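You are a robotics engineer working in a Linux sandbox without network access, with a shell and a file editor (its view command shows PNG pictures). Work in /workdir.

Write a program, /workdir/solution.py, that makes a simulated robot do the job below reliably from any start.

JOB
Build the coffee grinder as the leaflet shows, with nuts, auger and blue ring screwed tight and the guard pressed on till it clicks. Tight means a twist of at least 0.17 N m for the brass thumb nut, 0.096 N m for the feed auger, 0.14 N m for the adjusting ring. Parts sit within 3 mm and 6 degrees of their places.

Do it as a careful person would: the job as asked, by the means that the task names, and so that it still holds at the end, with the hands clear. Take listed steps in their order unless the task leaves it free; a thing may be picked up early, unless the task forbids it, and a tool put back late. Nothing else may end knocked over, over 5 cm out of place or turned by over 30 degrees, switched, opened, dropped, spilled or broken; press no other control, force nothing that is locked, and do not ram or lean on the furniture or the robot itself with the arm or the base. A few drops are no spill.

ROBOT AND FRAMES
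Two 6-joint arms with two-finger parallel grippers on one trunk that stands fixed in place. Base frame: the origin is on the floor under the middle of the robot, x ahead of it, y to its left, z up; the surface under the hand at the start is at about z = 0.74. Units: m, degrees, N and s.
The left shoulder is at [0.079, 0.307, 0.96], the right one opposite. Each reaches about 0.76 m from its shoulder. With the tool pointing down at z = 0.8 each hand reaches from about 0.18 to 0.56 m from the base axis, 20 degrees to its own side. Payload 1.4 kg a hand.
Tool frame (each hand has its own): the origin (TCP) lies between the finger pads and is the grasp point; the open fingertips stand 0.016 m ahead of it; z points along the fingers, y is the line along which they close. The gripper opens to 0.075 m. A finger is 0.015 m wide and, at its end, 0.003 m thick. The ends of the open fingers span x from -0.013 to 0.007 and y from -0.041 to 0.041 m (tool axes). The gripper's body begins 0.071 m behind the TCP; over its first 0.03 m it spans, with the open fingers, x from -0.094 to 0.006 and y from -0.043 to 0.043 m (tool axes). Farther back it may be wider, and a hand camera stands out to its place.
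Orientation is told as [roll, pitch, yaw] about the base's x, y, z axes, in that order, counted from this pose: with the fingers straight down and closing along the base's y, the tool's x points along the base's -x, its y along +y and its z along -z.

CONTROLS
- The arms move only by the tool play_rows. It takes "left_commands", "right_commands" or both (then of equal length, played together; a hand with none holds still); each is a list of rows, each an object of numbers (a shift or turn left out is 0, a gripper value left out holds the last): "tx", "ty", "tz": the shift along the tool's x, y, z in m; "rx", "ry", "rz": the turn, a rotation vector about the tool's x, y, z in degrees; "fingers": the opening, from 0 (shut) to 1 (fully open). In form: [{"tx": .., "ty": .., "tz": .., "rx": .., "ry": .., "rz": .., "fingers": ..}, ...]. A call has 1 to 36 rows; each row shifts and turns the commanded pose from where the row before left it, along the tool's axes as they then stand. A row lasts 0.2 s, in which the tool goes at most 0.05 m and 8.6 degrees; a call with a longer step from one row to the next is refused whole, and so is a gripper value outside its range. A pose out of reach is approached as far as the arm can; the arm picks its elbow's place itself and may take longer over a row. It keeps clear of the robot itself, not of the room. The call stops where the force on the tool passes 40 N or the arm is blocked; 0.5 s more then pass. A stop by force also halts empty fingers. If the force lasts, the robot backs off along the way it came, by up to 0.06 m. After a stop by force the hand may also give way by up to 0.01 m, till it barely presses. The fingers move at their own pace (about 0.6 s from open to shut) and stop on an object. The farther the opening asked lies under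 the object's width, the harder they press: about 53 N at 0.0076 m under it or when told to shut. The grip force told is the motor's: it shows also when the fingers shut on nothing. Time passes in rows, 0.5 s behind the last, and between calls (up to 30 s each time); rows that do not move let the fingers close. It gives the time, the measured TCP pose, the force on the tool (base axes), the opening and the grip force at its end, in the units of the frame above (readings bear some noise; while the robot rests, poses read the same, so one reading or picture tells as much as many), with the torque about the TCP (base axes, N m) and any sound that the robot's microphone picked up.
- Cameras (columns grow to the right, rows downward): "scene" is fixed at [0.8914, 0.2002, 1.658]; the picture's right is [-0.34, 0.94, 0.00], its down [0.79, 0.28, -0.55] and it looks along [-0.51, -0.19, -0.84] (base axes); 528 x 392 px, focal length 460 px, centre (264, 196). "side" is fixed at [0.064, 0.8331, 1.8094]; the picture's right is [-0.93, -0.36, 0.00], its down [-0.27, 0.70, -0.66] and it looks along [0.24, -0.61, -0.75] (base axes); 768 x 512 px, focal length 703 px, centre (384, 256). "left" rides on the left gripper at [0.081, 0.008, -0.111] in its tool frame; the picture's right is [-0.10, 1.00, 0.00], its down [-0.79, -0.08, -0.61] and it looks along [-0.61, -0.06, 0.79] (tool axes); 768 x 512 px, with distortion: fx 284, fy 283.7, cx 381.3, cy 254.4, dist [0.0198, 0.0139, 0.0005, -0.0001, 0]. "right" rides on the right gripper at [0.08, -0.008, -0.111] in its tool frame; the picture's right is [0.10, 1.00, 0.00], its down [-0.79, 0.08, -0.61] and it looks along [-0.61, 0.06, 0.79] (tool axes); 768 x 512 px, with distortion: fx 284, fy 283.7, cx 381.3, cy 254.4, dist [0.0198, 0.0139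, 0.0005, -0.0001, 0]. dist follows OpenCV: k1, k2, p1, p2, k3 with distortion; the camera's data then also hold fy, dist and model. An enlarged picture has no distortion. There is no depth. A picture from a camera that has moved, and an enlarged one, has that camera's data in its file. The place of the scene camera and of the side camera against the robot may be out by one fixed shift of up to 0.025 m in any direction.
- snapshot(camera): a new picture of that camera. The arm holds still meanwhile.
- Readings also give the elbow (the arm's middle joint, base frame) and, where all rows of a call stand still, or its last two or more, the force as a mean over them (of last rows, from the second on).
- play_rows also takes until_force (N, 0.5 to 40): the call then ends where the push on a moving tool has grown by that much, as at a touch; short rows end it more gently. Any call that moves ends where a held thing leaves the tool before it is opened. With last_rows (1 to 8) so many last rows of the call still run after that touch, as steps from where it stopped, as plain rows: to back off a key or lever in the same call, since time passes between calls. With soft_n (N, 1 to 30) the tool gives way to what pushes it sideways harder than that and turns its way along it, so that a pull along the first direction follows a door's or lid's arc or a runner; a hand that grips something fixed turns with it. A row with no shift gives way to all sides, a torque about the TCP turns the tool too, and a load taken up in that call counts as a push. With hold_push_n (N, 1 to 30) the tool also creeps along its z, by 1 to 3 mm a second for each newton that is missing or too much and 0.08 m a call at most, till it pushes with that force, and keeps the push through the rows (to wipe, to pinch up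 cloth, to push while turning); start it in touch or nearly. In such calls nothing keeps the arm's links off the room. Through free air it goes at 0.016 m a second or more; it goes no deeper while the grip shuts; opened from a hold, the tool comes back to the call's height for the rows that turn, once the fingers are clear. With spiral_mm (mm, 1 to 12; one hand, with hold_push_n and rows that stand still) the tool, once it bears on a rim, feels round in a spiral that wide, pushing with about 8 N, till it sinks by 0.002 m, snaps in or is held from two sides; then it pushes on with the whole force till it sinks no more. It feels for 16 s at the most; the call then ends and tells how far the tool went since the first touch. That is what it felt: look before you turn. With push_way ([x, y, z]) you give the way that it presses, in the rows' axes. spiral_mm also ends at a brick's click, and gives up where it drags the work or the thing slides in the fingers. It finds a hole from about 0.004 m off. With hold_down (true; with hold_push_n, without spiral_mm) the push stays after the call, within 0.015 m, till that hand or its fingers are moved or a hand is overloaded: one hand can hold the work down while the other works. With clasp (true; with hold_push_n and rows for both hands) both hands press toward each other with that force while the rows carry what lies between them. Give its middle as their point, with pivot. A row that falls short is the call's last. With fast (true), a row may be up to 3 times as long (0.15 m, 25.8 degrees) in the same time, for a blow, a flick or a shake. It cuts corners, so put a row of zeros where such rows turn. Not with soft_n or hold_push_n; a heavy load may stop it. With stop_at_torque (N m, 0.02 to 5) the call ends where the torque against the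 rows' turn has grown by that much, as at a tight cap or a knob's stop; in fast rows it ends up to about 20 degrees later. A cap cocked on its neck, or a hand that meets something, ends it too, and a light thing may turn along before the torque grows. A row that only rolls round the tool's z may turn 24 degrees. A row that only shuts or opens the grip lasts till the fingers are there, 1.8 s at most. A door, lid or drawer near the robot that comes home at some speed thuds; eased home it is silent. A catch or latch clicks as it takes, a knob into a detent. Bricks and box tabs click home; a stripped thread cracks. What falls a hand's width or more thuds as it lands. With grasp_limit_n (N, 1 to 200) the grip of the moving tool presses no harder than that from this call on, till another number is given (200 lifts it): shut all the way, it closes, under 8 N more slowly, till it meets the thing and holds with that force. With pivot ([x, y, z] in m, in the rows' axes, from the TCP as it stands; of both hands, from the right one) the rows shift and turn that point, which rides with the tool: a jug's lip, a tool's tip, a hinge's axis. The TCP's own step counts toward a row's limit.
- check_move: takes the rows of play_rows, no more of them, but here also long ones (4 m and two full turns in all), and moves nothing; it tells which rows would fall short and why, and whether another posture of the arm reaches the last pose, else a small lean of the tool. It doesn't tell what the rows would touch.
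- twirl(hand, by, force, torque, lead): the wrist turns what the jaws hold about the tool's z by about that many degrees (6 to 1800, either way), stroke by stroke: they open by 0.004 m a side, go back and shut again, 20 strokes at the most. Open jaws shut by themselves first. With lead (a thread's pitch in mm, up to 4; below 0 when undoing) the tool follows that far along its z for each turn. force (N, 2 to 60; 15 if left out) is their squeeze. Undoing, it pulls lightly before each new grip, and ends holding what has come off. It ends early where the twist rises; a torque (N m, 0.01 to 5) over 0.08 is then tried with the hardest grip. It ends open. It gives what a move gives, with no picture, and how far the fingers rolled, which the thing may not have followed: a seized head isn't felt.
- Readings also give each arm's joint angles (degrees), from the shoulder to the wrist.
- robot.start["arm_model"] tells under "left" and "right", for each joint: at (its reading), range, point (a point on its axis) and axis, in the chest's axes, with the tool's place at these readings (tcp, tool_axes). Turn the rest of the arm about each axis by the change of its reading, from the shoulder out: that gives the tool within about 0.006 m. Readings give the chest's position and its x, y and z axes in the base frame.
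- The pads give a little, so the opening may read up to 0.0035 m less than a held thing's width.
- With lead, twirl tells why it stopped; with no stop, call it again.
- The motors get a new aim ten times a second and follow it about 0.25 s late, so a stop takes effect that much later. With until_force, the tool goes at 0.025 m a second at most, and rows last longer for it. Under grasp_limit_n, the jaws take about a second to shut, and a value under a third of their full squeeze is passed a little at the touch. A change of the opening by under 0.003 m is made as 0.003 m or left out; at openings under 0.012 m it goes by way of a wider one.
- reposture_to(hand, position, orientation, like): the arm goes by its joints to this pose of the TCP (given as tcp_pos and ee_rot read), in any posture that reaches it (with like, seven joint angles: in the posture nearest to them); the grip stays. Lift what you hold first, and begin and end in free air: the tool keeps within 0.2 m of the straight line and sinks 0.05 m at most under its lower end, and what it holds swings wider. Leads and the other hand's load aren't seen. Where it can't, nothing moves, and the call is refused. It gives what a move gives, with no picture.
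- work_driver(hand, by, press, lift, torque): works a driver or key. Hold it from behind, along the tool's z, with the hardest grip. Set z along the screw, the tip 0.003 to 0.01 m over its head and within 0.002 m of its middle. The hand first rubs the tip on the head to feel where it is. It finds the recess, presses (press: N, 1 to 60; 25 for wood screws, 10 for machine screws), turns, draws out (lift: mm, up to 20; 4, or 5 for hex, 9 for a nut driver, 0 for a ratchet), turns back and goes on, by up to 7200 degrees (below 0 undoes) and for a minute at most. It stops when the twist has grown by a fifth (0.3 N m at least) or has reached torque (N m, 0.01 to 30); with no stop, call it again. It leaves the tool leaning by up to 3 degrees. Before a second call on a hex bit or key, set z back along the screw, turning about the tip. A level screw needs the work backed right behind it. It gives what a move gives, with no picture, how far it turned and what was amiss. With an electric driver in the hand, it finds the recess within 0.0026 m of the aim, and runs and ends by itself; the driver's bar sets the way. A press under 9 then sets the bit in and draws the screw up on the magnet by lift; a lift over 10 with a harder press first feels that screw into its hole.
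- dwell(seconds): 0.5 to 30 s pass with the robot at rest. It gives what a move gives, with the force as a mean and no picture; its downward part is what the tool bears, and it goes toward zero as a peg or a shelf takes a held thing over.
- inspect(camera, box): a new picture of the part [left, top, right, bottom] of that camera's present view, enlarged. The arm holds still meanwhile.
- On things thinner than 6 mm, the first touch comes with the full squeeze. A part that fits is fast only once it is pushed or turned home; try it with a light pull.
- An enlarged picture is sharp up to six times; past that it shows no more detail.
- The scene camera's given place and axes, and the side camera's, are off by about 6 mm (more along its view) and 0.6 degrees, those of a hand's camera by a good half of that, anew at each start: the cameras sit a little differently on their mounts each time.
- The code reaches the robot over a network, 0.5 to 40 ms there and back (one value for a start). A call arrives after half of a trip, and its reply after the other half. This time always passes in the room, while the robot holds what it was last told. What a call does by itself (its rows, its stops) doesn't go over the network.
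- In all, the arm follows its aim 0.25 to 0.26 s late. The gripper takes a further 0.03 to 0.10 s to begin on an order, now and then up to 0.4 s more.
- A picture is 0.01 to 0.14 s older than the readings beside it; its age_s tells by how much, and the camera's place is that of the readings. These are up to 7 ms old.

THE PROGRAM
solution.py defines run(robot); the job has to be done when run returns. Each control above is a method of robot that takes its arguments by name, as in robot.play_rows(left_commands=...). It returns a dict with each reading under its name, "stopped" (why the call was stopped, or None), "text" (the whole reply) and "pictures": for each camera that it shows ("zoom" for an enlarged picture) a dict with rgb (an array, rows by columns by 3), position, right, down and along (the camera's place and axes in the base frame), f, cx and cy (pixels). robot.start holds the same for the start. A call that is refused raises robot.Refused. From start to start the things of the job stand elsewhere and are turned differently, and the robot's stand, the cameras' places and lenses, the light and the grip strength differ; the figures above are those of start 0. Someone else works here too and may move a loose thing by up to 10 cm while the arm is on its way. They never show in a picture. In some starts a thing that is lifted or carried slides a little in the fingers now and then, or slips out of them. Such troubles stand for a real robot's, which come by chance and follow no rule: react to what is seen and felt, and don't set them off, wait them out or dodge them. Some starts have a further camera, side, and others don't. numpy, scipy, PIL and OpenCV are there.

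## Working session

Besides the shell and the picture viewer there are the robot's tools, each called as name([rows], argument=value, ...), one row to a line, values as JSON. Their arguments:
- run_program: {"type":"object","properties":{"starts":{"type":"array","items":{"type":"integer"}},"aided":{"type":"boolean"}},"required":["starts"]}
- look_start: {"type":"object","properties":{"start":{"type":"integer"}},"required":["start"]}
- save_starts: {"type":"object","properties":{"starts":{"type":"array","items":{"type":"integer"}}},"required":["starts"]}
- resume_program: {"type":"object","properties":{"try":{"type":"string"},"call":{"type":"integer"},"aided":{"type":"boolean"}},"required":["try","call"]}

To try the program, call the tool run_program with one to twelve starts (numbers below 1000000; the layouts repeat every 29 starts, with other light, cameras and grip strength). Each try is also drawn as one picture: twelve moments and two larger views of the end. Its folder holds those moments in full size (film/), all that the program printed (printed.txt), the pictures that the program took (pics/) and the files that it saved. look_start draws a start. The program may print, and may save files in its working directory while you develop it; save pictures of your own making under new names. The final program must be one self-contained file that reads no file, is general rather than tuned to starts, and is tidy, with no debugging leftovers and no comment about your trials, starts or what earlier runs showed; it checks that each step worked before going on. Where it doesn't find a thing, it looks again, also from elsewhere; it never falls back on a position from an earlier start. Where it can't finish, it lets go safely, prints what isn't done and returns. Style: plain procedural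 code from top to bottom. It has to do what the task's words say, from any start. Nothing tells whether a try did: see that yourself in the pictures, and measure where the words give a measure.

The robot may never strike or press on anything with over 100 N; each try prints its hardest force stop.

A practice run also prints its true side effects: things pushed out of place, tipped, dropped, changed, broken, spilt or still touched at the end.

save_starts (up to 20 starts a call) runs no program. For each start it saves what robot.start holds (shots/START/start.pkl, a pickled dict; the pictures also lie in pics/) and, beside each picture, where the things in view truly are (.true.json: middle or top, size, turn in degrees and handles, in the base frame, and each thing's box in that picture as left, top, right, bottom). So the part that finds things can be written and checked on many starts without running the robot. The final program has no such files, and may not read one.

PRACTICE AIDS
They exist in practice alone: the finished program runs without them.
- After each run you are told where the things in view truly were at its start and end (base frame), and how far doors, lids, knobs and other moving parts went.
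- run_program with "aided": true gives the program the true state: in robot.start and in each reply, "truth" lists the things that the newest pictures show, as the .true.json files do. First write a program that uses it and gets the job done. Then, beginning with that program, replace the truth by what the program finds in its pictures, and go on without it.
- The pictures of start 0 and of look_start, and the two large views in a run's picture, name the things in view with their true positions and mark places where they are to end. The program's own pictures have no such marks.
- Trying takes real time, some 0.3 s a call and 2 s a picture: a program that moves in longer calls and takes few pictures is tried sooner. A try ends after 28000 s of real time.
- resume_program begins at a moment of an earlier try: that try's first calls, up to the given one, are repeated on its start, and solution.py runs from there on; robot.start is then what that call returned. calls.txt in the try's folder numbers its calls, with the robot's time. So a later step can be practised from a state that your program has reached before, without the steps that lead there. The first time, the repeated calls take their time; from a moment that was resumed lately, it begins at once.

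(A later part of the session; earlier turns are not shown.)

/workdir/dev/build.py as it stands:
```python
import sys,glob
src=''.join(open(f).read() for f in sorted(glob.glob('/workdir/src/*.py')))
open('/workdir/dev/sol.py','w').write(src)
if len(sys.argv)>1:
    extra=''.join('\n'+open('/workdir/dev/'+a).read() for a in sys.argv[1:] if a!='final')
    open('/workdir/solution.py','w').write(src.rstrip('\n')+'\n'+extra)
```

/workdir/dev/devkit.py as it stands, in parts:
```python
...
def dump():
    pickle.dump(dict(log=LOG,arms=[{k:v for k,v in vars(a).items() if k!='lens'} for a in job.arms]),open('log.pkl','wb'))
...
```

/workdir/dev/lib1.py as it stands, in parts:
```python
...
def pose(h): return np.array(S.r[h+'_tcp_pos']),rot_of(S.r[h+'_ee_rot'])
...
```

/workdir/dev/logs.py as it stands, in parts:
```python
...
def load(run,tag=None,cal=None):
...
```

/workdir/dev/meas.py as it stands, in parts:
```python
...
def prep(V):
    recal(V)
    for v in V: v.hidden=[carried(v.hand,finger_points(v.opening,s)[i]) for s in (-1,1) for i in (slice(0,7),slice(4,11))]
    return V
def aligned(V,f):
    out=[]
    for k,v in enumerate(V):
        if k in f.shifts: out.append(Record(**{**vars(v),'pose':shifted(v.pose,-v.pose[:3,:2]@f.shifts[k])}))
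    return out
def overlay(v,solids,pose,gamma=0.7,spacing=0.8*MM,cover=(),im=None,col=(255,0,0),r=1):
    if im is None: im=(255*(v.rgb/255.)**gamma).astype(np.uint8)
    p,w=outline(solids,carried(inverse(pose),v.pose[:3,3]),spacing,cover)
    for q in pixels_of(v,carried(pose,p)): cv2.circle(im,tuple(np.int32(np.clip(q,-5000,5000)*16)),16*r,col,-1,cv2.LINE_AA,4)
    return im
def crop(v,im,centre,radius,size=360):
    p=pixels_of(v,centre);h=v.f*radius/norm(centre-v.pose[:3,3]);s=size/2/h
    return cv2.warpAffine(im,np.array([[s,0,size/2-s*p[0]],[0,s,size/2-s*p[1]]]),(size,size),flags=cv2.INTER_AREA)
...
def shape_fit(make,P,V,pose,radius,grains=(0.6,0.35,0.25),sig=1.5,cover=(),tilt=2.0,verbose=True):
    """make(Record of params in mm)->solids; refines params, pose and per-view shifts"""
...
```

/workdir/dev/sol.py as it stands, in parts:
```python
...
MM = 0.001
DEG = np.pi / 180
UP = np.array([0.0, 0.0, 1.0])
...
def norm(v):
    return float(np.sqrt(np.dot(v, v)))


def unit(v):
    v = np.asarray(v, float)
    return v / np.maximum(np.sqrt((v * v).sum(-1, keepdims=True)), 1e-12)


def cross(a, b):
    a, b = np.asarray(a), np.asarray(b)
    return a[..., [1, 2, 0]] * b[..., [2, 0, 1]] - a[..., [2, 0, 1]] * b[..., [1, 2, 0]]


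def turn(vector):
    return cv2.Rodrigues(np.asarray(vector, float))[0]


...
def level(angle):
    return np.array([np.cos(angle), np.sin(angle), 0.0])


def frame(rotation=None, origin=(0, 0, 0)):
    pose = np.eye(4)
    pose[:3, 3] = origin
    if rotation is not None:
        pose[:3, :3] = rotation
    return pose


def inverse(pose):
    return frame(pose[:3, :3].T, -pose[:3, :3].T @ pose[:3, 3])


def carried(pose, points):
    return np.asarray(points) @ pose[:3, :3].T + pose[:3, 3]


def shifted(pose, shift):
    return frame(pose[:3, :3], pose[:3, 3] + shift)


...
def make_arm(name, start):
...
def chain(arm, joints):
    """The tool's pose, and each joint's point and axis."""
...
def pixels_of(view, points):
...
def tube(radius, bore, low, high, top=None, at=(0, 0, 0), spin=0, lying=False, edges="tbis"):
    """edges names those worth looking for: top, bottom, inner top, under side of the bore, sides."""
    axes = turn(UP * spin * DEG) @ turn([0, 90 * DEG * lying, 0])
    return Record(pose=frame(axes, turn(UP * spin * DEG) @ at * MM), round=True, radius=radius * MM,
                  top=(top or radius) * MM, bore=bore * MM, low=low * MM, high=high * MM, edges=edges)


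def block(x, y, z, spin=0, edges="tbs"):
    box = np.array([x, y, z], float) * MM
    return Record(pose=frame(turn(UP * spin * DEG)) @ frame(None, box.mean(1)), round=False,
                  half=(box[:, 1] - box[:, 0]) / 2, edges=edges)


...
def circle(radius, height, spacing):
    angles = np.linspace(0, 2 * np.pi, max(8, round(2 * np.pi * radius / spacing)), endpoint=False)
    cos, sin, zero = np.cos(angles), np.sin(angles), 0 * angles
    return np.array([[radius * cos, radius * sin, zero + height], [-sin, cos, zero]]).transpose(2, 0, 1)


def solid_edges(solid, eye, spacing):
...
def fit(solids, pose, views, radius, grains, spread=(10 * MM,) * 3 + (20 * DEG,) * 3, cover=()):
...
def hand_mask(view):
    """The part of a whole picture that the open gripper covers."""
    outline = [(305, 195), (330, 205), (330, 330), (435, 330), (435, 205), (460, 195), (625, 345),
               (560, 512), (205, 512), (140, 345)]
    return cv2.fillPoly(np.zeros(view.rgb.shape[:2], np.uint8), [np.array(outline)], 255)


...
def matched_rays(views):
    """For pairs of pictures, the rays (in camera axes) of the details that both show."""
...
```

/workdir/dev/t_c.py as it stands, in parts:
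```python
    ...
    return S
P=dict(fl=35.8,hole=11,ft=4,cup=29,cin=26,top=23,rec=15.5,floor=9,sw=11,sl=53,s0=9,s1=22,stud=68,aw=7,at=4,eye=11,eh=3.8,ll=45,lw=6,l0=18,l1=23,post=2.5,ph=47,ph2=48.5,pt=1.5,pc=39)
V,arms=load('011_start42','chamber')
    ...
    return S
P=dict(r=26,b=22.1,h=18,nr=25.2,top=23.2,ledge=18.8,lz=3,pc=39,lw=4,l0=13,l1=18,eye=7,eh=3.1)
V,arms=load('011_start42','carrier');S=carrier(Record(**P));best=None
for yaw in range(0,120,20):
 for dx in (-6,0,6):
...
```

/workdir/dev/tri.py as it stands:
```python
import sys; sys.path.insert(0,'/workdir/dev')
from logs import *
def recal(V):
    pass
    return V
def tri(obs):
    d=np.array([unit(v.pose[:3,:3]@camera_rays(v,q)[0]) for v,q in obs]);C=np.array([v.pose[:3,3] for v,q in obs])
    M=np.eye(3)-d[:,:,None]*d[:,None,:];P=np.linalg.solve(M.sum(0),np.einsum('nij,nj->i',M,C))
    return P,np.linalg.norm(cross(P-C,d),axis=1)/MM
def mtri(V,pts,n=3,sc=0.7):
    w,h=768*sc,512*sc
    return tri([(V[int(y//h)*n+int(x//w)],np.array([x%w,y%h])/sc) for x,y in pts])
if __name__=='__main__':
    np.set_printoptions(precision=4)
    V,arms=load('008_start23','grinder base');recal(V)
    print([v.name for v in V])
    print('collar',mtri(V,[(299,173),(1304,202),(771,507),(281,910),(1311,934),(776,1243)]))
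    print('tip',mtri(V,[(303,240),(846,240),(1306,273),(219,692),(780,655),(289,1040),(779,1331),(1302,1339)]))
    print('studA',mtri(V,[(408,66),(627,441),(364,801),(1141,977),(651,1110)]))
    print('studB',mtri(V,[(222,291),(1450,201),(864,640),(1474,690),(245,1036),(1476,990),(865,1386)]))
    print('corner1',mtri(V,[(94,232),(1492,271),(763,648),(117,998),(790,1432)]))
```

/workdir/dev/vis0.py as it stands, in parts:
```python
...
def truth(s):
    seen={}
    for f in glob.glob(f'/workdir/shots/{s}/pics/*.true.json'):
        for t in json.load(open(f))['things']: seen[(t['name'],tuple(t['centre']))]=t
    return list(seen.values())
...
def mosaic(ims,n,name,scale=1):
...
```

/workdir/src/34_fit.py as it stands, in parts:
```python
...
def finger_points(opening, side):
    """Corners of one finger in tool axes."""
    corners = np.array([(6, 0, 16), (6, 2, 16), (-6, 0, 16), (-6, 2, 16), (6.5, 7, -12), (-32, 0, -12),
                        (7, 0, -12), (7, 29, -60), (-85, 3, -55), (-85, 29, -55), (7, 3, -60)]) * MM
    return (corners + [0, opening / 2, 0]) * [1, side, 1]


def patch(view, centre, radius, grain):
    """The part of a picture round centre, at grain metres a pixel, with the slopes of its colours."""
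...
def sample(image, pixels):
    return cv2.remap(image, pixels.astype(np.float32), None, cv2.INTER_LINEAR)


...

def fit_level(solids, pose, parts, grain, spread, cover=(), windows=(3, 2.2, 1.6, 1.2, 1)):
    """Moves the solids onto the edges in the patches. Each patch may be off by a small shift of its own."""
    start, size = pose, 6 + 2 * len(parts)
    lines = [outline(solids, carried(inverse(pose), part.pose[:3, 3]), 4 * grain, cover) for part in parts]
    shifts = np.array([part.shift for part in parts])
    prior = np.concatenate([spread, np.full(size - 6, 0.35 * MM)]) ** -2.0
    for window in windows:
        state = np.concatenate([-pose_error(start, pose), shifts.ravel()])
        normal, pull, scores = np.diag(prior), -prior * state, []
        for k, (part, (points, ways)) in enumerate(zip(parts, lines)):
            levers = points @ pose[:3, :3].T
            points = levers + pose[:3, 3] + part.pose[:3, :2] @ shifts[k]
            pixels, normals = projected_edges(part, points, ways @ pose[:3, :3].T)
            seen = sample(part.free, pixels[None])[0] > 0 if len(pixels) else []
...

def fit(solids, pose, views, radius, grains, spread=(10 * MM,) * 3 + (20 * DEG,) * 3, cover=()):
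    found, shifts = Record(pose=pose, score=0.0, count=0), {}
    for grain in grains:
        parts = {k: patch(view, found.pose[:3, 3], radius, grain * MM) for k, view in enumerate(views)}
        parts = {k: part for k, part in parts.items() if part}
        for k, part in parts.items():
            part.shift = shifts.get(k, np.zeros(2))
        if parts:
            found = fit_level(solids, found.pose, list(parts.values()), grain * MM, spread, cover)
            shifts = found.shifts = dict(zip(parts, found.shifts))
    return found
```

View /workdir/pics/v.png

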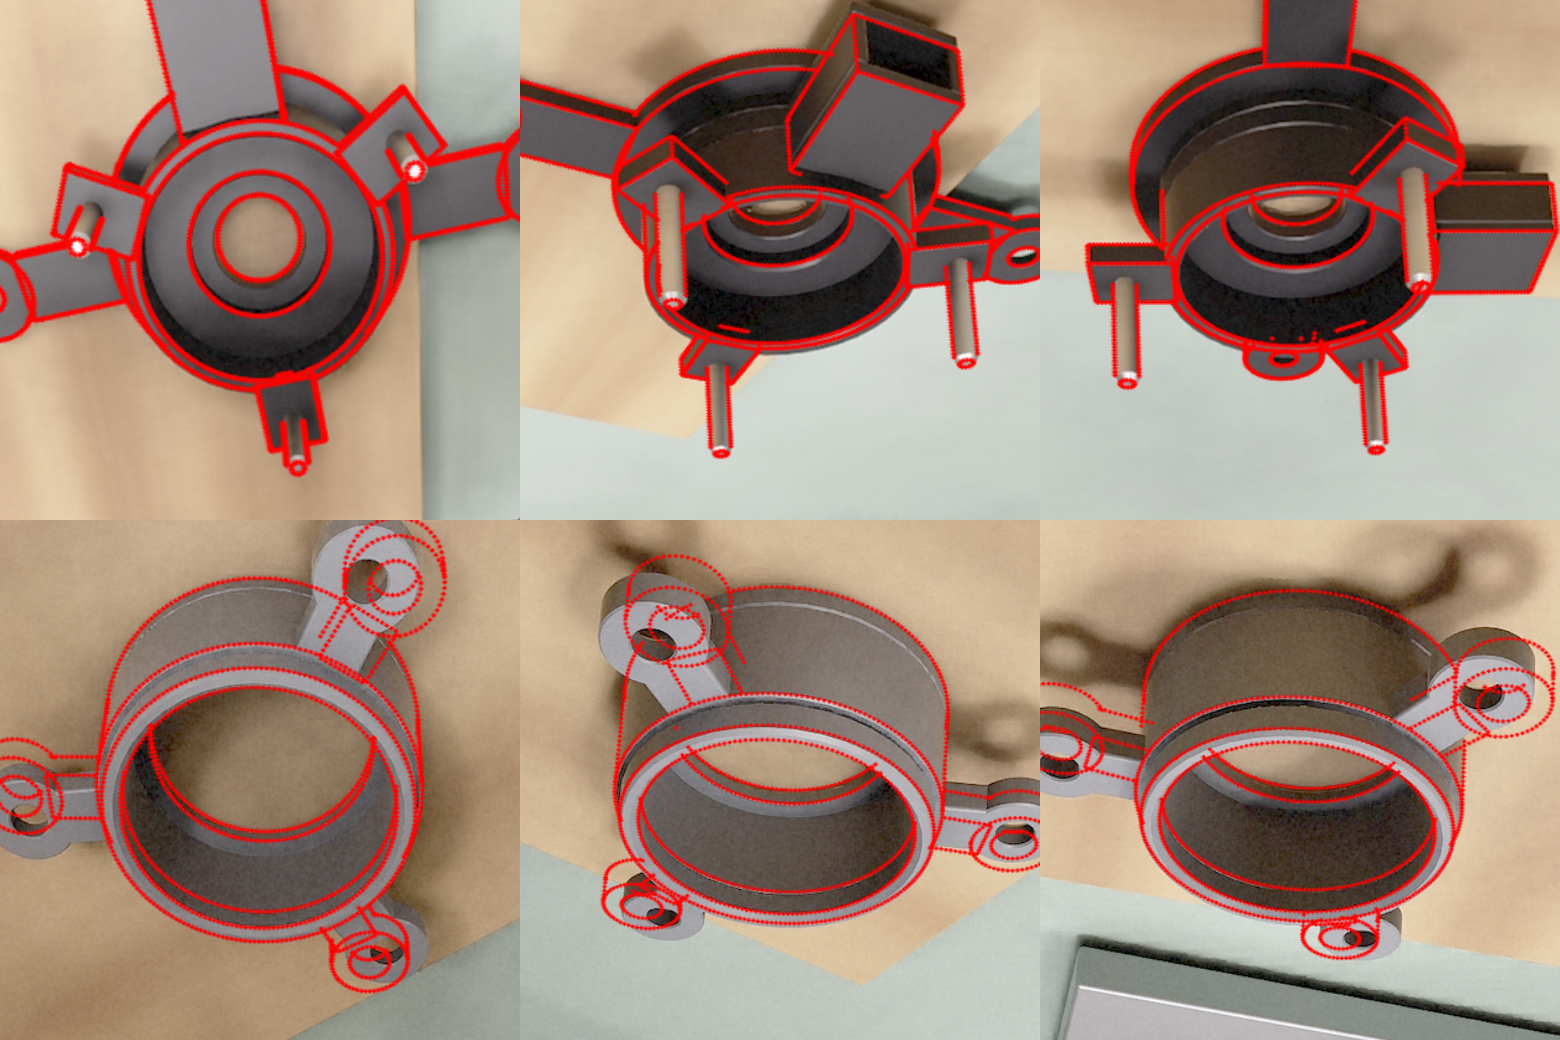

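```bash
cd /workdir/dev; sed -i 's/^for yaw in range(0,120,20):/for yaw in (29,):/; s/pc=39,lw=4,l0=13,l1=18,eye=7,eh=3.1/pc=38,lw=4,l0=13,l1=18,eye=7,eh=3.1/; s/top=23,rec=15.5,floor=9/top=25,rec=16.3,floor=10/; s/l0=18,l1=23,post=2.5,ph=47,ph2=48.5,pt=1.5,pc=39/l0=21,l1=25,post=2.5,ph=47,ph2=48.5,pt=1.5,pc=38/; s/cup=29,cin=26,/cup=29.8,cin=26.8,/' t_c.py; python3 t_c.py
cat > t_p.py <<'E'
from meas import *
def cloud(V):
    out=[]
    for i,j,ri,rj in matched_rays(V):
        a,b=ri@V[i].pose[:3,:3].T,rj@V[j].pose[:3,:3].T;gap=V[j].pose[:3,3]-V[i].pose[:3,3];n=cross(a,b);nn=(n*n).sum(1)
        s=(cross(gap,b)*n).sum(1)/nn;t=(cross(gap,a)*n).sum(1)/nn
        P=V[i].pose[:3,3]+a*s[:,None];Q=V[j].pose[:3,3]+b*t[:,None]
        ok=(np.linalg.norm(P-Q,axis=1)<0.7*MM)&(nn>0.25**2)&(s>0)&(s<0.4)&(t<0.4)
        px=np.int32(pixels_of(V[i],P[ok])).clip(0,[767,511]);out.append(np.c_[(P+Q)[ok]/2,V[i].rgb[px[:,1],px[:,0]],np.full(ok.sum(),V[i].arm.side+V[j].arm.side)])
    return np.vstack(out)
if __name__=='__main__':
  ims=[]
  for s in (31,35,42,45,50,51):
    V,arms=load(f'009_start{s}','cal');C=cloud(V);im=np.zeros((400,520,3),np.uint8)
    for c in C[(abs(C[:,2]-0.75)<0.03)]:
        cv2.circle(im,(int((c[0]-0.25)*1000),int(400-(c[2]-0.72)*8000)),1,(255,80,80) if c[1]>0.15 else (80,255,80) if c[1]<-0.1 else (120,120,255),-1)
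    for z in (0.74,0.748): im[int(400-(z-0.72)*8000),::4]=255
    ims.append(im);print(s,len(C),*[a.offset/DEG for a in arms.values()])
  mosaic(ims,3,'v1')
E
python3 t_p.py
```

```text
0.6459524986187225 [0.54 0.42 0.75]
score 0.69 shift rms 0.60 axis [ 1.15 -0.09 57.28] z 745.5 
  fl=35.63(0.03) hole=9.90(0.05) ft=3.26(0.05) cup=29.59(0.02) cin=27.23(0.02) top=25.41(0.05) rec=16.35(0.03) floor=10.37(0.07) sw=10.79(0.03) sl=53.52(0.05) s0=8.70(0.09) s1=20.77(0.06) stud=67.55(0.04) aw=7.80(0.02) at=3.53(0.05) eye=10.81(0.02) eh=3.73(0.03) ll=44.59(0.04) lw=6.81(0.02) l0=20.89(0.07) l1=25.19(0.05) post=2.46(0.02) ph=47.00(1.50) ph2=47.26(0.07) pt=2.54(0.03) pc=37.82(0.03)
0.5924301600267563 [ 0.52 -0.05  0.74] 29.066415007339113
score 0.64 shift rms 0.70 axis [ 0.73 -0.03 57.29] z 743.3 
  r=26.01(0.02) b=21.92(0.01) h=17.49(0.03) nr=24.83(0.02) top=21.73(0.03) ledge=18.72(0.03) lz=2.54(0.04) pc=38.07(0.02) lw=4.96(0.02) l0=13.06(0.03) l1=17.50(0.03) eye=7.53(0.01) eh=3.05(0.02)
31 13 [ 0.04 -0.45 -2.42 -0.27 -2.91  6.39] [-1.88 -0.32 -2.55  2.32 -2.33 -0.69]
35 29 [-3.9  -0.01 -0.84  3.62 -3.13 -0.62] [ 2.65 -0.38 -1.49 -2.63  0.15 -0.17]
42 83 [-0.61  0.75 -1.21  2.78  0.    0.92] [ 0.63  0.21 -1.32  1.24 -0.26 -1.28]
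45 61 [ 1.13 -0.48 -0.65 -3.7   1.    1.96] [-0.77  0.04 -1.47 -1.21 -0.25  2.18]
50 27 [ 0.62  0.54 -1.6   1.33  1.02 -0.18] [ 0.5   0.02 -1.14  1.48  2.11  0.51]
51 37 [ 0.19  0.35 -1.68  1.6   0.14 -4.14] [-0.68 -0.26 -0.95  1.78 -1.75  0.79]
```

View /workdir/pics/v1.png

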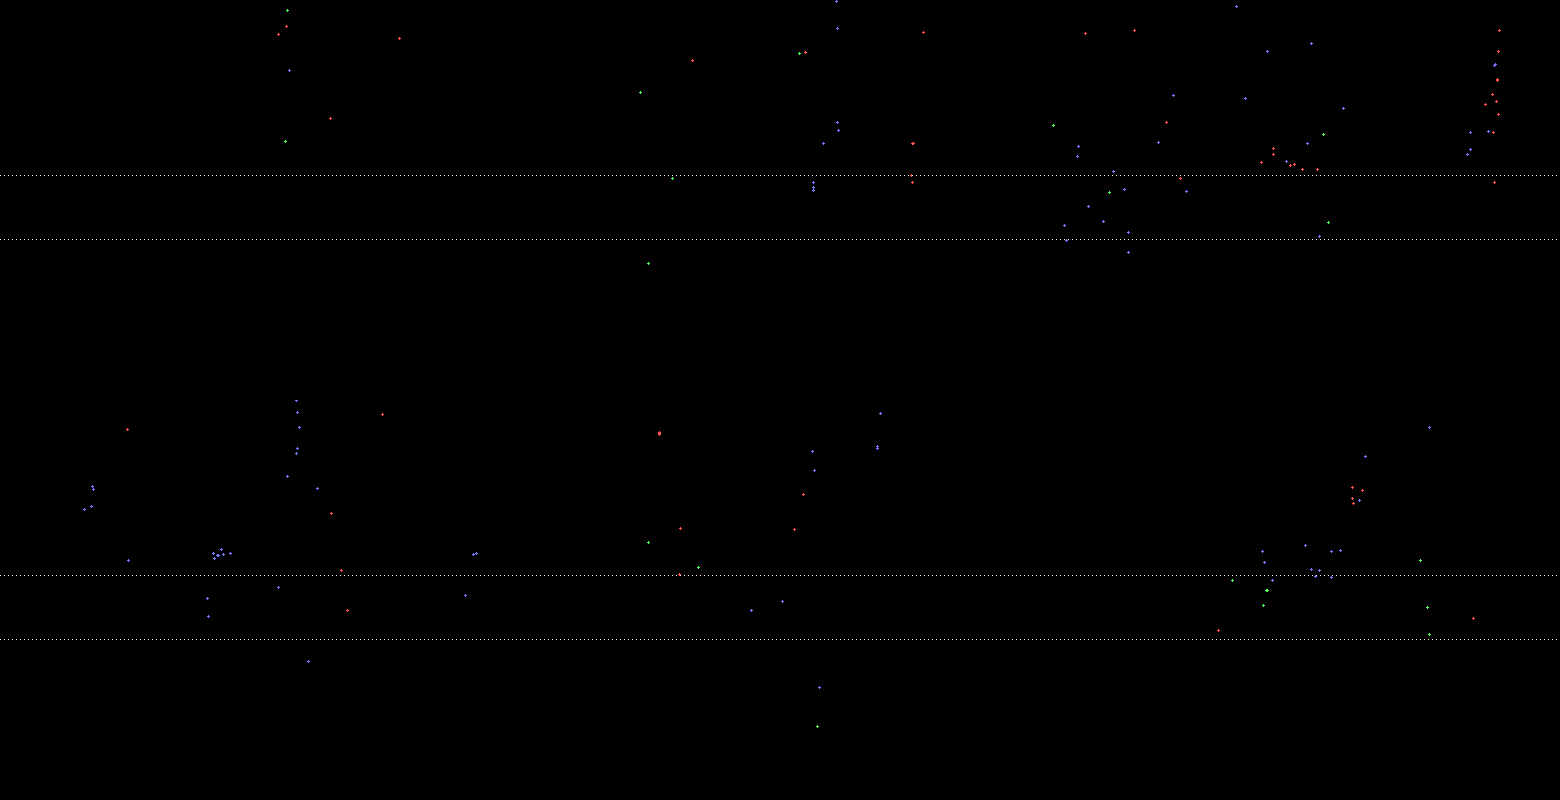

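```bash
cd /workdir/dev
cat > t_b2.py <<'E'
from meas import *
V,arms=load('008_start23','grinder base');prep(V)
def base(p):
    S=[block((-p.px,p.px),(-p.py,p.py),(0,p.pz)),tube(p.r,p.ri,p.pz,p.h,edges='tis'),tube(p.ri,0,p.pz,14.5,edges=''),tube(p.col,0,14,p.colh,edges='t'),
       tube(p.sh,0,15,p.s1,edges='s'),tube(p.sh,0,p.s1,p.s2,top=p.st,edges='t'),
       tube(p.can,0,p.c0,p.c1,at=(0,p.my,p.mz),lying=True,edges='tbs'),tube(p.gb,0,p.g0,p.c0,at=(0,p.my,p.mz),lying=True,edges='bs')]
    for a in (0,180): S+=[tube(p.boss,0,p.pz,p.bh,at=(p.stud,0,0),spin=a,edges='tbs'),tube(p.sr,0,p.bh,p.t1,at=(p.stud,0,0),spin=a,edges='s'),tube(p.sr,0,p.t1,p.t2,top=p.tt,at=(p.stud,0,0),spin=a,edges='t'),block((35,61),(-p.rw,p.rw),(p.pz,p.rh),a,'t')]
    return S
P=dict(px=95,py=70,pz=10,r=35.8,ri=32,h=26.2,col=9,colh=15.4,sh=4.1,s1=75.3,s2=76.7,st=2.9,can=15.5,c0=14,c1=68,my=52,mz=26,gb=12,g0=-29,boss=8,bh=26.2,stud=68,sr=3.1,t1=40.4,t2=41.6,tt=1.9,rw=2,rh=24)
f=pickle.load(open('/tmp/bf.pkl','rb')) if os.path.exists('/tmp/bf.pkl') else None
S=base(Record(**P))
f=fit(S,f.pose if f else frame(turn(UP*-10*DEG),[0.4227,0.002,0.738]),V,0.13,(2,1))
S,f=shape_fit(base,P,V,f.pose,0.125,(1,0.6,0.4,0.3));A=aligned(V,f)
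mosaic([crop(v,overlay(v,S,f.pose,0.5,1.5*MM),carried(f.pose,[0,0.01,0.03]),0.095,700) for v in (A[1],A[8])],2,'v')
E
python3 t_b2.py
```

```text
score 0.46 shift rms 0.47 axis [ 0.75 -0.16 57.29] z 738.2 
  px=94.23(0.11) py=69.82(0.08) pz=11.49(0.10) r=35.75(0.04) ri=32.86(0.04) h=27.55(0.11) col=8.93(0.03) colh=16.39(0.12) sh=3.99(0.02) s1=75.30(1.50) s2=76.17(0.16) st=4.01(0.05) can=14.94(0.03) c0=13.45(0.06) c1=65.03(0.10) my=51.86(0.06) mz=26.34(0.11) gb=11.01(0.03) g0=-28.37(0.09) boss=7.90(0.02) bh=27.14(0.12) stud=67.87(0.08) sr=3.01(0.03) t1=40.40(1.50) t2=42.63(0.15) tt=1.99(0.06) rw=1.83(0.03) rh=25.43(0.12)
```

View /workdir/pics/v.png

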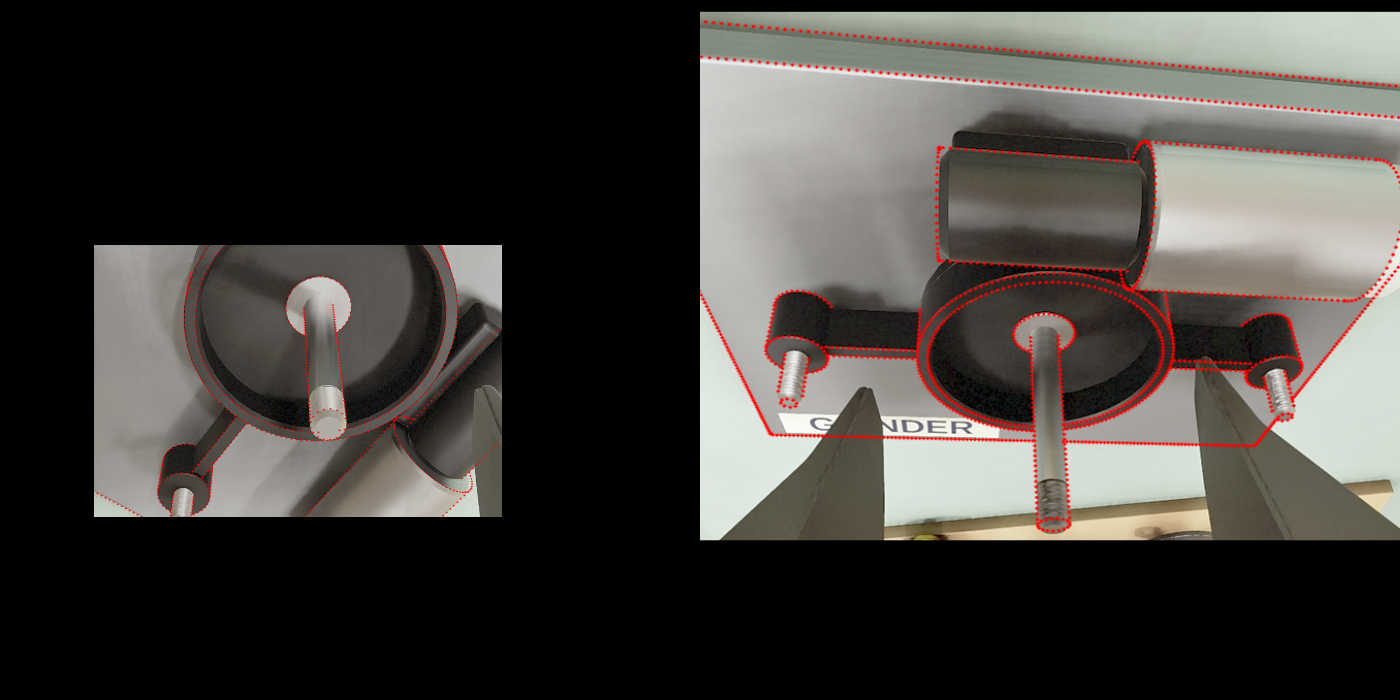

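```bash
cd /workdir/dev; python3 - <<'E'
from logs import *
np.set_printoptions(precision=4)
for s in (0,5):
  st=pickle.load(open(f'/workdir/shots/{s}/start.pkl','rb'))
  for n in ('left','right'):
    a=make_arm(n,st);T,p,ax=chain(a,np.array([0,0,90,90,90,0])*DEG);print(n,st['chest position'],a.range.T/DEG);print(np.c_[p,ax]);print(T[:3])
E
```

```text
left [-0.0, -0.0001, 0.9603] [[-148.  -88.    2.  -88.    2. -118.]
 [ 173.  118.  175.   88.  178.  118.]]
[[ 0.06    0.3     0.9191  0.      0.     -1.    ]
 [ 0.0799  0.3     0.96   -0.0001  1.      0.    ]
 [ 0.08    0.3     1.224  -0.0001  1.      0.    ]
 [ 0.325   0.3     1.284  -0.0001  1.      0.    ]
 [ 0.3645  0.3     1.21    1.      0.0001  0.0001]
 [ 0.325   0.3     1.1747 -0.0001 -0.0001  1.    ]]
[[-1.     -0.      0.0001  0.2811]
 [-0.      1.      0.0001  0.3   ]
 [-0.0001  0.0001 -1.      1.0438]]
right [-0.0, -0.0001, 0.9603] [[-148.  -88.    2.  -88.    2. -118.]
 [ 173.  118.  175.   88.  178.  118.]]
[[ 0.06   -0.3     0.9191  0.      0.      1.    ]
 [ 0.08   -0.3     0.96   -0.0001  1.      0.    ]
 [ 0.0799 -0.3     1.224  -0.0001  1.     -0.    ]
 [ 0.325  -0.2999  1.284  -0.0001  1.     -0.    ]
 [ 0.3645 -0.3     1.21   -1.     -0.0001 -0.    ]
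 [ 0.3249 -0.3     1.1747  0.      0.0001 -1.    ]]
[[-1.      0.      0.      0.281 ]
 [ 0.      1.      0.0001 -0.3   ]
 [-0.      0.0001 -1.      1.0437]]
left [0.0, 0.0001, 0.96] [[-148.  -88.    2.  -88.    2. -118.]
 [ 173.  118.  175.   88.  178.  118.]]
[[ 0.06    0.3     0.9191  0.      0.     -1.    ]
 [ 0.08    0.3     0.96   -0.0001  1.      0.    ]
 [ 0.08    0.3     1.224  -0.0001  1.      0.    ]
 [ 0.325   0.3     1.284  -0.0001  1.     -0.    ]
 [ 0.3645  0.3     1.21    1.      0.0001  0.0002]
 [ 0.325   0.3     1.1747 -0.0001 -0.0001  1.    ]]
[[-1.      0.      0.0001  0.281 ]
 [ 0.      1.      0.0001  0.3   ]
 [-0.0001  0.0001 -1.      1.0437]]
right [0.0, 0.0001, 0.96] [[-148.  -88.    2.  -88.    2. -118.]
 [ 173.  118.  175.   88.  178.  118.]]
[[ 0.06   -0.3     0.9191  0.      0.      1.    ]
 [ 0.08   -0.2999  0.96    0.      1.      0.    ]
 [ 0.08   -0.3     1.224   0.      1.      0.    ]
 [ 0.325  -0.3     1.284   0.      1.      0.    ]
 [ 0.3645 -0.3     1.21   -1.      0.     -0.    ]
 [ 0.325  -0.3     1.1747  0.      0.0001 -1.    ]]
[[-1.     -0.     -0.      0.281 ]
 [-0.      1.      0.0001 -0.3   ]
 [ 0.      0.0001 -1.      1.0437]]
```

```bash
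cd /workdir; cat > src/36_parts.py <<'E'

# ---------------------------------------------------------------- the grinder (sizes in mm, z up from each part's foot)

POSTS = (90, 210, 330)
STUDS = (0, 180)


def kind(name, solids, seats=(), grips=(), entry=0, folds=0):
    """seats: (radius, angle, height) on the base; grips: (x, y, z, width); entry: how far it slides to its seat;
    folds: in how many turns it fits, 0 for any."""
    corners = [carried(solid.pose, solid_edges(Record(**{**vars(solid), "edges": "tb"}), UP, 4 * MM)[:, 0])
               for solid in solids]
    hull = np.concatenate(corners)
    height = hull[:, 2].max()
    return Record(name=name, solids=solids, hull=hull, height=height, radius=np.hypot(*hull[:, :2].T).max(),
                  middle=UP * height / 2, entry=entry * MM, folds=folds, grips=np.array(grips) * MM, holds=None,
                  seats=[frame(None, (level(angle * DEG) * radius + UP * z) * MM) for radius, angle, z in seats])


BASE = kind("base", [
    block((-95, 95), (-70, 70), (0, 12)), tube(36, 33, 12, 28, edges="tis"), tube(33, 0, 12, 16, edges=""),
    tube(9, 0, 16, 17, edges="t"), tube(4, 0, 17, 76.8, edges="s"), tube(4, 0, 76.8, 78, top=2.9, edges="t"),
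    tube(15, 0, 13.5, 72, at=(0, 52, 27), lying=True, edges="bs"),
    tube(11, 0, -28.5, 13.5, at=(0, 52, 27), lying=True, edges="bs"),
    *[solid for spin in STUDS for solid in (
        tube(8, 0, 12, 28, at=(68, 0, 0), spin=spin, edges="tbs"), block((35, 61), (-2, 2), (12, 26), spin, "t"),
        tube(3, 0, 28, 42.3, at=(68, 0, 0), spin=spin, edges="s"),
        tube(3, 0, 42.3, 43.3, top=2, at=(68, 0, 0), spin=spin, edges="t"))]], grips=[(0, 0, 55, 8)], folds=1)

GEAR = kind("drive gear", [tube(30, 0, 0, 10), tube(10, 4.6, 10, 19, edges="tis")],
            [(0, 0, 17)], [(0, 0, 16, 20)], 61)

CHAMBER = kind("grinding chamber", [
    tube(36, 10, 0, 3.8), tube(29.8, 27.3, 3.8, 25.5, edges="tis"), tube(27.3, 16.5, 3.8, 10.5, edges="i"),
    block((-11, 11), (-54, -28), (9, 21)),
    *[solid for spin in STUDS for solid in (
        block((35, 59), (-8, 8), (0, 3.8), spin, "tb"), tube(11, 3.75, 0, 3.8, at=(68, 0, 0), spin=spin))],
    *[solid for spin in POSTS for solid in (
        block((28, 45), (-7, 7), (21, 25.4), spin), tube(2.5, 0, 25.4, 47.6, at=(38, 0, 0), spin=spin, edges="s"),
        tube(2.5, 0, 47.6, 48.7, top=1.5, at=(38, 0, 0), spin=spin, edges="t"))]],
    [(0, 0, 28)], [(0, 0, 20, 59.6), *[(*level(spin * DEG)[:2] * 38, 37, 5) for spin in POSTS]], 15.3, 1)

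NUT = kind("brass thumb nut", [tube(12.2, 3.3, 4, 15), tube(7.3, 3.3, 0, 4, edges="bsu")],
           [(68, spin, 31.8) for spin in STUDS], [(0, 0, 10, 24.4)], 11.5)

WASHER = kind("felt washer", [tube(15, 4.8, 0, 5)], [(0, 0, 33.5)], [(0, 0, 3, 30)], 44.5)

PADDLE = kind("paddle wheel", [tube(25, 0, 0, 2.6), tube(9, 4.7, 2.6, 8, edges="i")],
              [(0, 0, 38.5)], [(0, 0, 2, 50)], 39.5)

CONE = kind("cone burr", [tube(17, 0, 0, 2, edges="b"), tube(17, 4.5, 2, 18, top=10, edges="tisu")],
            [(0, 0, 46.5)], [(0, 0, 5, 33)], 31.5)

AUGER = kind("feed auger", [tube(9.3, 0, 0, 17.5, edges="bs"), tube(7.6, 0, 17.5, 19.5, edges=""),
                            tube(7.6, 0, 19.5, 21.7, top=5.6, edges="tb")], [(0, 0, 64.5)], [(0, 0, 13, 19)], 13.5)

SPRING = kind("short spring", [tube(5, 3.3, 0, 14)], [(38, spin, 53.4) for spin in POSTS], [(0, 0, 8, 10)], 23.3)

CARRIER = kind("burr carrier", [
    tube(26, 22, 0, 18), tube(25, 22, 18, 22.4, edges="ti"), tube(22, 18.7, 0, 3, edges="iu"),
    *[solid for spin in POSTS for solid in (
        block((25, 33), (-5, 5), (13.5, 18), spin, "tb"),
        tube(7.5, 3.05, 13.5, 18, at=(38, 0, 0), spin=spin, edges="tbisu"))]],
    [(0, 0, 53.9)], [(0, 0, 17, 52)], 9.3, 3)

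BURR = kind("ring burr", [tube(21.4, 18.5, 0, 24)], [(0, 0, 56.9)], [(0, 0, 18, 42.8)], 19.4)

RING = kind("adjusting ring", [tube(29.4, 25, 0, 16), tube(25, 18, 9.3, 11, edges="i")],
            [(0, 0, 71.6)], [(0, 0, 10, 58.8)], 4.7)

GASKET = kind("hopper gasket", [tube(24.5, 17.8, 0, 10)], [(0, 0, 82.6)], [(0, 0, 7, 49)], 5)

GUARD = kind("finger guard", [tube(29, 19.5, 0, 7.5), tube(8, 0, 4, 19.5, edges="ts"),
                              tube(8, 0, 19.5, 23.5, top=4.5, edges="t")], [(0, 0, 88)], [(0, 0, 16, 16)], 5)

LEAFLET = [GEAR, CHAMBER, NUT, WASHER, PADDLE, CONE, AUGER, SPRING, CARRIER, BURR, RING, GASKET, GUARD]
E
python3 - <<'E'
s=open('/workdir/src/34_fit.py').read()
s=s.replace('def fit_level(solids, pose, parts, grain, spread, cover=(), windows=(3, 2.2, 1.6, 1.2, 1)):','def fit_level(solids, pose, parts, grain, spread, cover=(), slack=0.35 * MM, windows=(3, 2.2, 1.6, 1.2, 1)):')
s=s.replace('np.full(size - 6, 0.35 * MM)','np.full(size - 6, slack)')
s=s.replace('spread=(10 * MM,) * 3 + (20 * DEG,) * 3, cover=()):','spread=(10 * MM,) * 3 + (20 * DEG,) * 3, cover=(), slack=0.35 * MM):')
s=s.replace('grain * MM, spread, cover)','grain * MM, spread, cover, slack)')
open('/workdir/src/34_fit.py','w').write(s)
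E
cd dev; python3 build.py; cat > t_lm.py <<'E'
from meas import *
import time
K={k.name:k for k in [BASE]+LEAFLET}
def landmarks(run,s,show=False):
    V,arms=load(run,'cal')
    for v in V:
        v.opening=0.075;v.hidden=[carried(v.hand,np.vstack([finger_points(0.075,sd)[i]])) for sd in (-1,1) for i in (slice(0,7),slice(4,11))]+[carried(v.hand,np.array([[x,y,z] for x in (-.094,.007) for y in (-.066,.066) for z in (-.055,-.085)]))]
    T=truth(s);b=[t for t in T if t['name']=='grinder base'][0];c=np.array(b['centre'][:2]+[0.74])
    near=lambda c,n:[v for v in sorted(V,key=lambda v:norm(v.pose[:3,3]-c)) if patch(v,c,0.01,1*MM)][:n]
    best=max((fit(BASE.solids,frame(turn(UP*b['yaw']*DEG),c+[dx,dy,0]),near(c,6),0.13,(4,2,1),spread=[10*MM]*3+[2*DEG]*2+[5*DEG]) for dx in (-.012,.012) for dy in (-.025,-.008,.008,.025)),key=lambda f:f.score)
    G=best.pose@inverse(frame(turn(UP*b['yaw']*DEG),c));L=[];ims=[]
    for t in T:
        k=K.get(t['name'])
        if k is None or t['tilt']>1 or k in (SPRING,CONE,NUT): continue
        R=turn(UP*t['yaw']*DEG);p=np.array(t['centre'])-UP*t['size'][2]/2
        if k is CHAMBER: p+=R@[0,.0045,0]
        if k is CARRIER: p-=R@[0,.0095,0]
        P=G@frame(R,p);W=[v for v in V if norm(v.pose[:3,3]-P[:3,3])<0.42 and sample(255-hand_mask(v),pixels_of(v,P[:3,3])[None,None])[0,0]>0]
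        sp=[10*MM]*3+[0.3*DEG]*2+[5*DEG];r=k.radius*1.2+k.height/2
        f=max((fit(k.solids,shifted(P,[dx,dy,0]),near(p,5),r,(2,1),spread=sp) for dx,dy in ((0,0),(-.004,0),(.004,0),(0,.004),(0,-.004))),key=lambda f:f.score)
        f=fit(k.solids,f.pose,W,r,(1,0.7,0.6),spread=sp,slack=0.8*MM)
        obs=[]
        for j,sh in f.shifts.items():
            v=W[j];part=patch(v,f.pose[:3,3],r,0.6*MM);part.shift=sh
            g=fit_level(k.solids,f.pose,[part],0.6*MM,[1e-6]*6,slack=2*MM,windows=(1.5,1,1))
            if g.score<0.4 or g.count<30: continue
            pts=[k.middle] if k.radius<0.06 else [[.05,0,.015],[-.05,0,.015]]
            if k.radius>=0.06:
                part.shift=np.zeros(2);g2=fit_level(k.solids,shifted(f.pose,v.pose[:3,:2]@g.shifts[0]),[part],0.6*MM,[2*MM]*3+[.3*DEG]*3,slack=1e-6,windows=(1.5,1,1));Q=carried(g2.pose,pts)
            else: Q=carried(f.pose,pts)+v.pose[:3,:2]@g.shifts[0]
            obs.append(([i for i,u in enumerate(V) if u is v][0],unit((Q-v.pose[:3,3])@v.pose[:3,:3])))
        print('   %-18s sc %.2f n %d/%d'%(k.name,f.score,len(obs),len(W)),'d',(f.pose[:3,3]-P[:3,3])/MM,'z %.1f'%((f.pose[2,3]-p[2])/MM),'sh %.2f'%(np.std(list(f.shifts.values()))/MM))
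        if len(obs)>2:
            for n,q in enumerate(pts): L.append(dict(name=k.name,true=carried(frame(R,p),q),mine=carried(f.pose,q),obs=[(i,ry[n]) for i,ry in obs]))
    return L
if __name__=='__main__':
    out={}
    for s in (31,35,42,45,50,51):
        t=time.time();print(s);out[s]=landmarks(f'009_start{s}',s);print(time.time()-t)
    pickle.dump(out,open('/workdir/dev/lm.pkl','wb'))
E
OMP_NUM_THREADS=1 python3 t_lm.py 2>&1 | cut -c1-100
```

```text
31
   grinding chamber   sc 0.65 n 4/4 d [-1.31  0.09  0.07] z 3.3 sh 0.84
   felt washer        sc 0.67 n 6/6 d [-2.59 -0.4   1.77] z 6.3 sh 0.20
   paddle wheel       sc 0.74 n 4/4 d [-2.85 -0.53  0.47] z 5.2 sh 0.37
   burr carrier       sc 0.44 n 3/4 d [0.95 6.45 0.67] z 3.9 sh 0.52
   ring burr          sc 0.52 n 5/5 d [-4.01 -0.59  1.7 ] z 6.3 sh 0.54
   hopper gasket      sc 0.67 n 3/3 d [-0.16  6.17 -0.62] z 3.6 sh 0.24
   feed auger         sc 0.36 n 1/3 d [-1.86 -3.92  1.27] z 7.8 sh 0.08
   adjusting ring     sc 0.56 n 6/6 d [-0.25  5.5  -1.14] z 3.3 sh 0.47
25.319130897521973
35
   drive gear         sc 0.64 n 4/4 d [ 4.98 -1.05  1.85] z 0.7 sh 0.39
   grinding chamber   sc 0.59 n 3/3 d [ 6.42 -1.13 -2.65] z -2.2 sh 0.68
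   felt washer        sc 0.66 n 5/5 d [ 4.75 -1.18  0.28] z -0.1 sh 0.31
   paddle wheel       sc 0.72 n 3/3 d [ 4.93 -1.24 -0.86] z -1.0 sh 0.34
   burr carrier       sc 0.62 n 4/4 d [ 5.39  1.11 -1.55] z -2.6 sh 0.64
   ring burr          sc 0.43 n 4/5 d [ 4.79 -1.78 -0.95] z -0.8 sh 0.25
   hopper gasket      sc 0.69 n 5/5 d [ 4.88  1.03 -1.59] z -3.1 sh 0.48
   adjusting ring     sc 0.72 n 5/5 d [ 5.51  0.27 -0.74] z -2.3 sh 0.61
22.327996492385864
42
   grinding chamber   sc 0.60 n 4/4 d [-1.78  1.04  0.04] z -5.2 sh 0.32
   felt washer        sc 0.66 n 4/4 d [-2.26 -0.62  0.39] z -2.3 sh 0.24
   paddle wheel       sc 0.72 n 5/5 d [-2.94  0.04 -0.08] z -2.8 sh 0.28
   burr carrier       sc 0.66 n 5/5 d [ 2.22  1.05 -1.7 ] z -5.0 sh 0.55
   ring burr          sc 0.57 n 1/1 d [-3.18  3.37 -4.75] z -7.8 sh 0.00
   hopper gasket      sc 0.76 n 5/5 d [ 2.67  0.64 -2.48] z -3.3 sh 0.25
   feed auger         sc 0.55 n 3/3 d [-3.02  0.58  2.26] z -3.3 sh 0.17
   adjusting ring     sc 0.76 n 6/6 d [ 1.8   0.07 -1.91] z -3.3 sh 0.45
18.742799758911133
45
   drive gear         sc 0.65 n 4/4 d [-0.54 -1.61 -0.65] z -0.9 sh 0.27
   grinding chamber   sc 0.58 n 3/3 d [-0.05  1.15 -0.1 ] z -6.4 sh 0.59
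   felt washer        sc 0.65 n 4/4 d [-0.34 -0.06  0.44] z -3.0 sh 0.19
   paddle wheel       sc 0.68 n 3/3 d [-0.5  -0.59 -0.36] z -3.8 sh 0.16
   burr carrier       sc 0.60 n 5/5 d [ 2.89  1.29 -0.6 ] z -5.8 sh 0.65
   ring burr          sc 0.46 n 3/4 d [ 0.09  0.37 -2.17] z -6.1 sh 0.34
   hopper gasket      sc 0.72 n 4/4 d [ 2.11  1.53 -2.26] z -4.3 sh 0.28
   feed auger         sc 0.49 n 3/4 d [-1.67 -1.3   0.77] z 1.2 sh 0.23
   adjusting ring     sc 0.78 n 5/5 d [ 2.32  1.36 -2.7 ] z -4.4 sh 0.53
18.816717386245728
50
   drive gear         sc 0.57 n 4/4 d [-0.96  1.62  4.81] z -0.9 sh 0.48
   grinding chamber   sc 0.52 n 4/4 d [0.97 0.27 0.73] z -7.5 sh 0.52
   felt washer        sc 0.63 n 7/7 d [-0.78  0.78  3.11] z -4.0 sh 0.18
   paddle wheel       sc 0.68 n 3/3 d [-0.24  1.27  1.73] z -5.1 sh 0.19
   burr carrier       sc 0.63 n 4/4 d [-1.77 -1.78  1.92] z -6.9 sh 0.29
   ring burr          sc 0.43 n 2/3 d [ 2.65  2.   -1.22] z -8.6 sh 0.34
   hopper gasket      sc 0.68 n 5/5 d [-2.63 -1.65  2.53] z -5.4 sh 0.25
   adjusting ring     sc 0.71 n 5/6 d [-2.08 -1.43  2.05] z -5.7 sh 0.24
16.14946484565735
51
   grinding chamber   sc 0.54 n 3/3 d [-0.68  0.4  -0.13] z -4.0 sh 0.60
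   felt washer        sc 0.61 n 6/6 d [-1.78 -0.17  1.09] z -1.6 sh 0.18
   paddle wheel       sc 0.72 n 3/3 d [-2.39 -0.37 -0.61] z -3.4 sh 0.29
   burr carrier       sc 0.40 n 2/4 d [1.86 0.27 0.51] z -2.9 sh 0.22
   ring burr          sc 0.40 n 2/3 d [-1.97  0.32 -0.38] z -2.3 sh 0.31
   hopper gasket      sc 0.64 n 4/4 d [ 2.77  0.39 -1.22] z -4.0 sh 0.25
   feed auger         sc 0.48 n 3/4 d [-4.23 -1.36  2.76] z 0.7 sh 0.18
   adjusting ring     sc 0.61 n 5/5 d [ 2.82 -0.39 -2.32] z -4.3 sh 0.34
17.014199018478394
```

```bash
cd /workdir/dev; cat t_flex.py
```

```text
from meas import *
from vis0 import pics
import os
def data(run):
    f=f'/tmp/pairs_{run}.pkl'
    if os.path.exists(f): return pickle.load(open(f,'rb'))
    if run.startswith('007'):
        s=run.split('start')[1];L=pics(run);start=pickle.load(open(f'/workdir/shots/{s}/start.pkl','rb'))
        A=[make_arm(h,start) for h in ('right','left')];V=[]
        for e in L:
            a=A[e['h']=='left'];h=a.name
            track_joints(a,frame(Rotation.from_euler('xyz',e['r'][h+'_ee_rot'],degrees=True).as_matrix()@TOOL_DOWN,e['r'][h+'_tcp_pos']),np.radians(e['r'][h+'_joint angles'])[JOINTS],0.04*DEG)
            V.append(make_view(a,e['pic']));V[-1].play=a.play.copy()
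        V=V[0:20]+V[30:50]
    else:
        V,arms=load(run,'cal');A=[arms['right'],arms['left']]
    for a in A:
        W=[v for v in V if v.arm is a];a.lens=W[0];seat_camera(a,W)
    pairs=matched_rays(V)
    for v in V: v.rgb=None
    pickle.dump((A,V,pairs),open(f,'wb'));return A,V,pairs
def basis(arm,q):
    pose,P,Ax=chain(arm,q);com=carried(pose,[-0.035,0,-0.12]);m=lambda j,p:Ax[j]@cross(p-P[j],-UP)
    masses=[(0.8,(P[1]+P[2])/2,1),(0.7,P[2],1),(0.5,(P[2]+P[3])/2,2),(0.5,P[3],2),(0.4,P[4],3),(0.9,com,5)]
    tau=np.array([sum(9.81*w*m(j,p) for w,p,last in masses if j<=last) for j in range(6)])
    return np.diag(tau)[:,1:5]*DEG,tau
def cal(arms,views,pairs,seat_sig=0.3,flex_sig=0.3,flex0=np.zeros(4),own_sig=0.06):
    n=16;spread=np.array([2*DEG]*3+[4*DEG]*3+[seat_sig*MM]*3+[0.3*DEG]*3+list(np.ones(4)*flex_sig))
    spread=np.concatenate([spread]*2+[np.full(6*len(views),own_sig*DEG)]);state=np.zeros(len(spread))
    B=[basis(v.arm,v.joints)[0] for v in views]
    for slack in (30,30,20,12,8,5,3,2,1.5,1,0.7,0.7,0.5,0.5,0.5):
        cameras,slopes,columns=[],[],[]
        for k,arm in enumerate(arms):
            arm.offset,shift,twist,arm.flex=np.split(state[n*k:n*k+n],[6,9,12]);arm.flex=arm.flex+flex0
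            arm.mount=frame(turn(twist))@shifted(arm.told_mount,arm.seat+shift)
        for k,view in enumerate(views):
            own=np.arange(6)+2*n+6*k
            pose,points,axes=chain(view.arm,view.joints+view.arm.offset+state[own]+B[k]@view.arm.flex)
            view.pose=pose@view.arm.mount;J=jacobian(view.pose[:3,3],points,axes);cameras.append(view.pose)
            slopes.append(np.hstack([J,np.vstack([pose[:3,:3],np.zeros((3,3))]),jacobian(view.pose[:3,3],pose[:3,3],pose[:3,:3].T),J@B[k],J]))
            columns.append(np.concatenate([np.arange(n)+n*(view.arm.name=='left'),own]))
        normal,pull,agree=np.diag(spread**-2.0),-state/spread**2,0;cost=0
        for i,j,rays_i,rays_j in pairs:
            a,b=rays_i@cameras[i][:3,:3].T,rays_j@cameras[j][:3,:3].T;gap=cameras[j][:3,3]-cameras[i][:3,3]
            across,side_a,side_b=cross(a,b),cross(b,gap),cross(gap,a)
            scale=views[i].f/np.sqrt((side_a**2).sum(1)+(side_b**2).sum(1));error=across@gap*scale
            ahead=((side_a*across).sum(1)<0)&((side_b*across).sum(1)>0)
            weight=ahead/(1+(error/slack)**2)**2/slack**2*min(1.0,60/len(error))
            slope=np.hstack([np.hstack([-across,cross(a,side_a)])@slopes[i],np.hstack([across,cross(b,side_b)])@slopes[j]])*scale[:,None]
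            both=np.concatenate([columns[i],columns[j]])
            np.add.at(normal,(both[:,None],both),slope.T*weight@slope);np.add.at(pull,both,-slope.T@(weight*error));agree+=np.sum(ahead&(np.abs(error)<0.5))
        state=state+np.linalg.solve(normal,pull)
    u=np.array([DEG]*6+[MM]*3+[DEG]*3+[1]*4)
    return state[:2*n].reshape(2,n)/u,np.sqrt(np.diag(np.linalg.inv(normal)))[:n]/u,state[2*n:].reshape(-1,6).std(0)/DEG,agree
RUNS=['007_start0','007_start8','007_start23']+[f'009_start{s}' for s in (31,35,42,45,50,51)]
if __name__=='__main__':
  for run in RUNS:
    A,V,pairs=data(run);x,d,own,ag=cal(A,V,pairs,seat_sig=3)
    print(run,ag,'own',own);print(x)
  print(d);print(np.array([basis(v.arm,v.joints)[1] for v in V[2:12]]))
```

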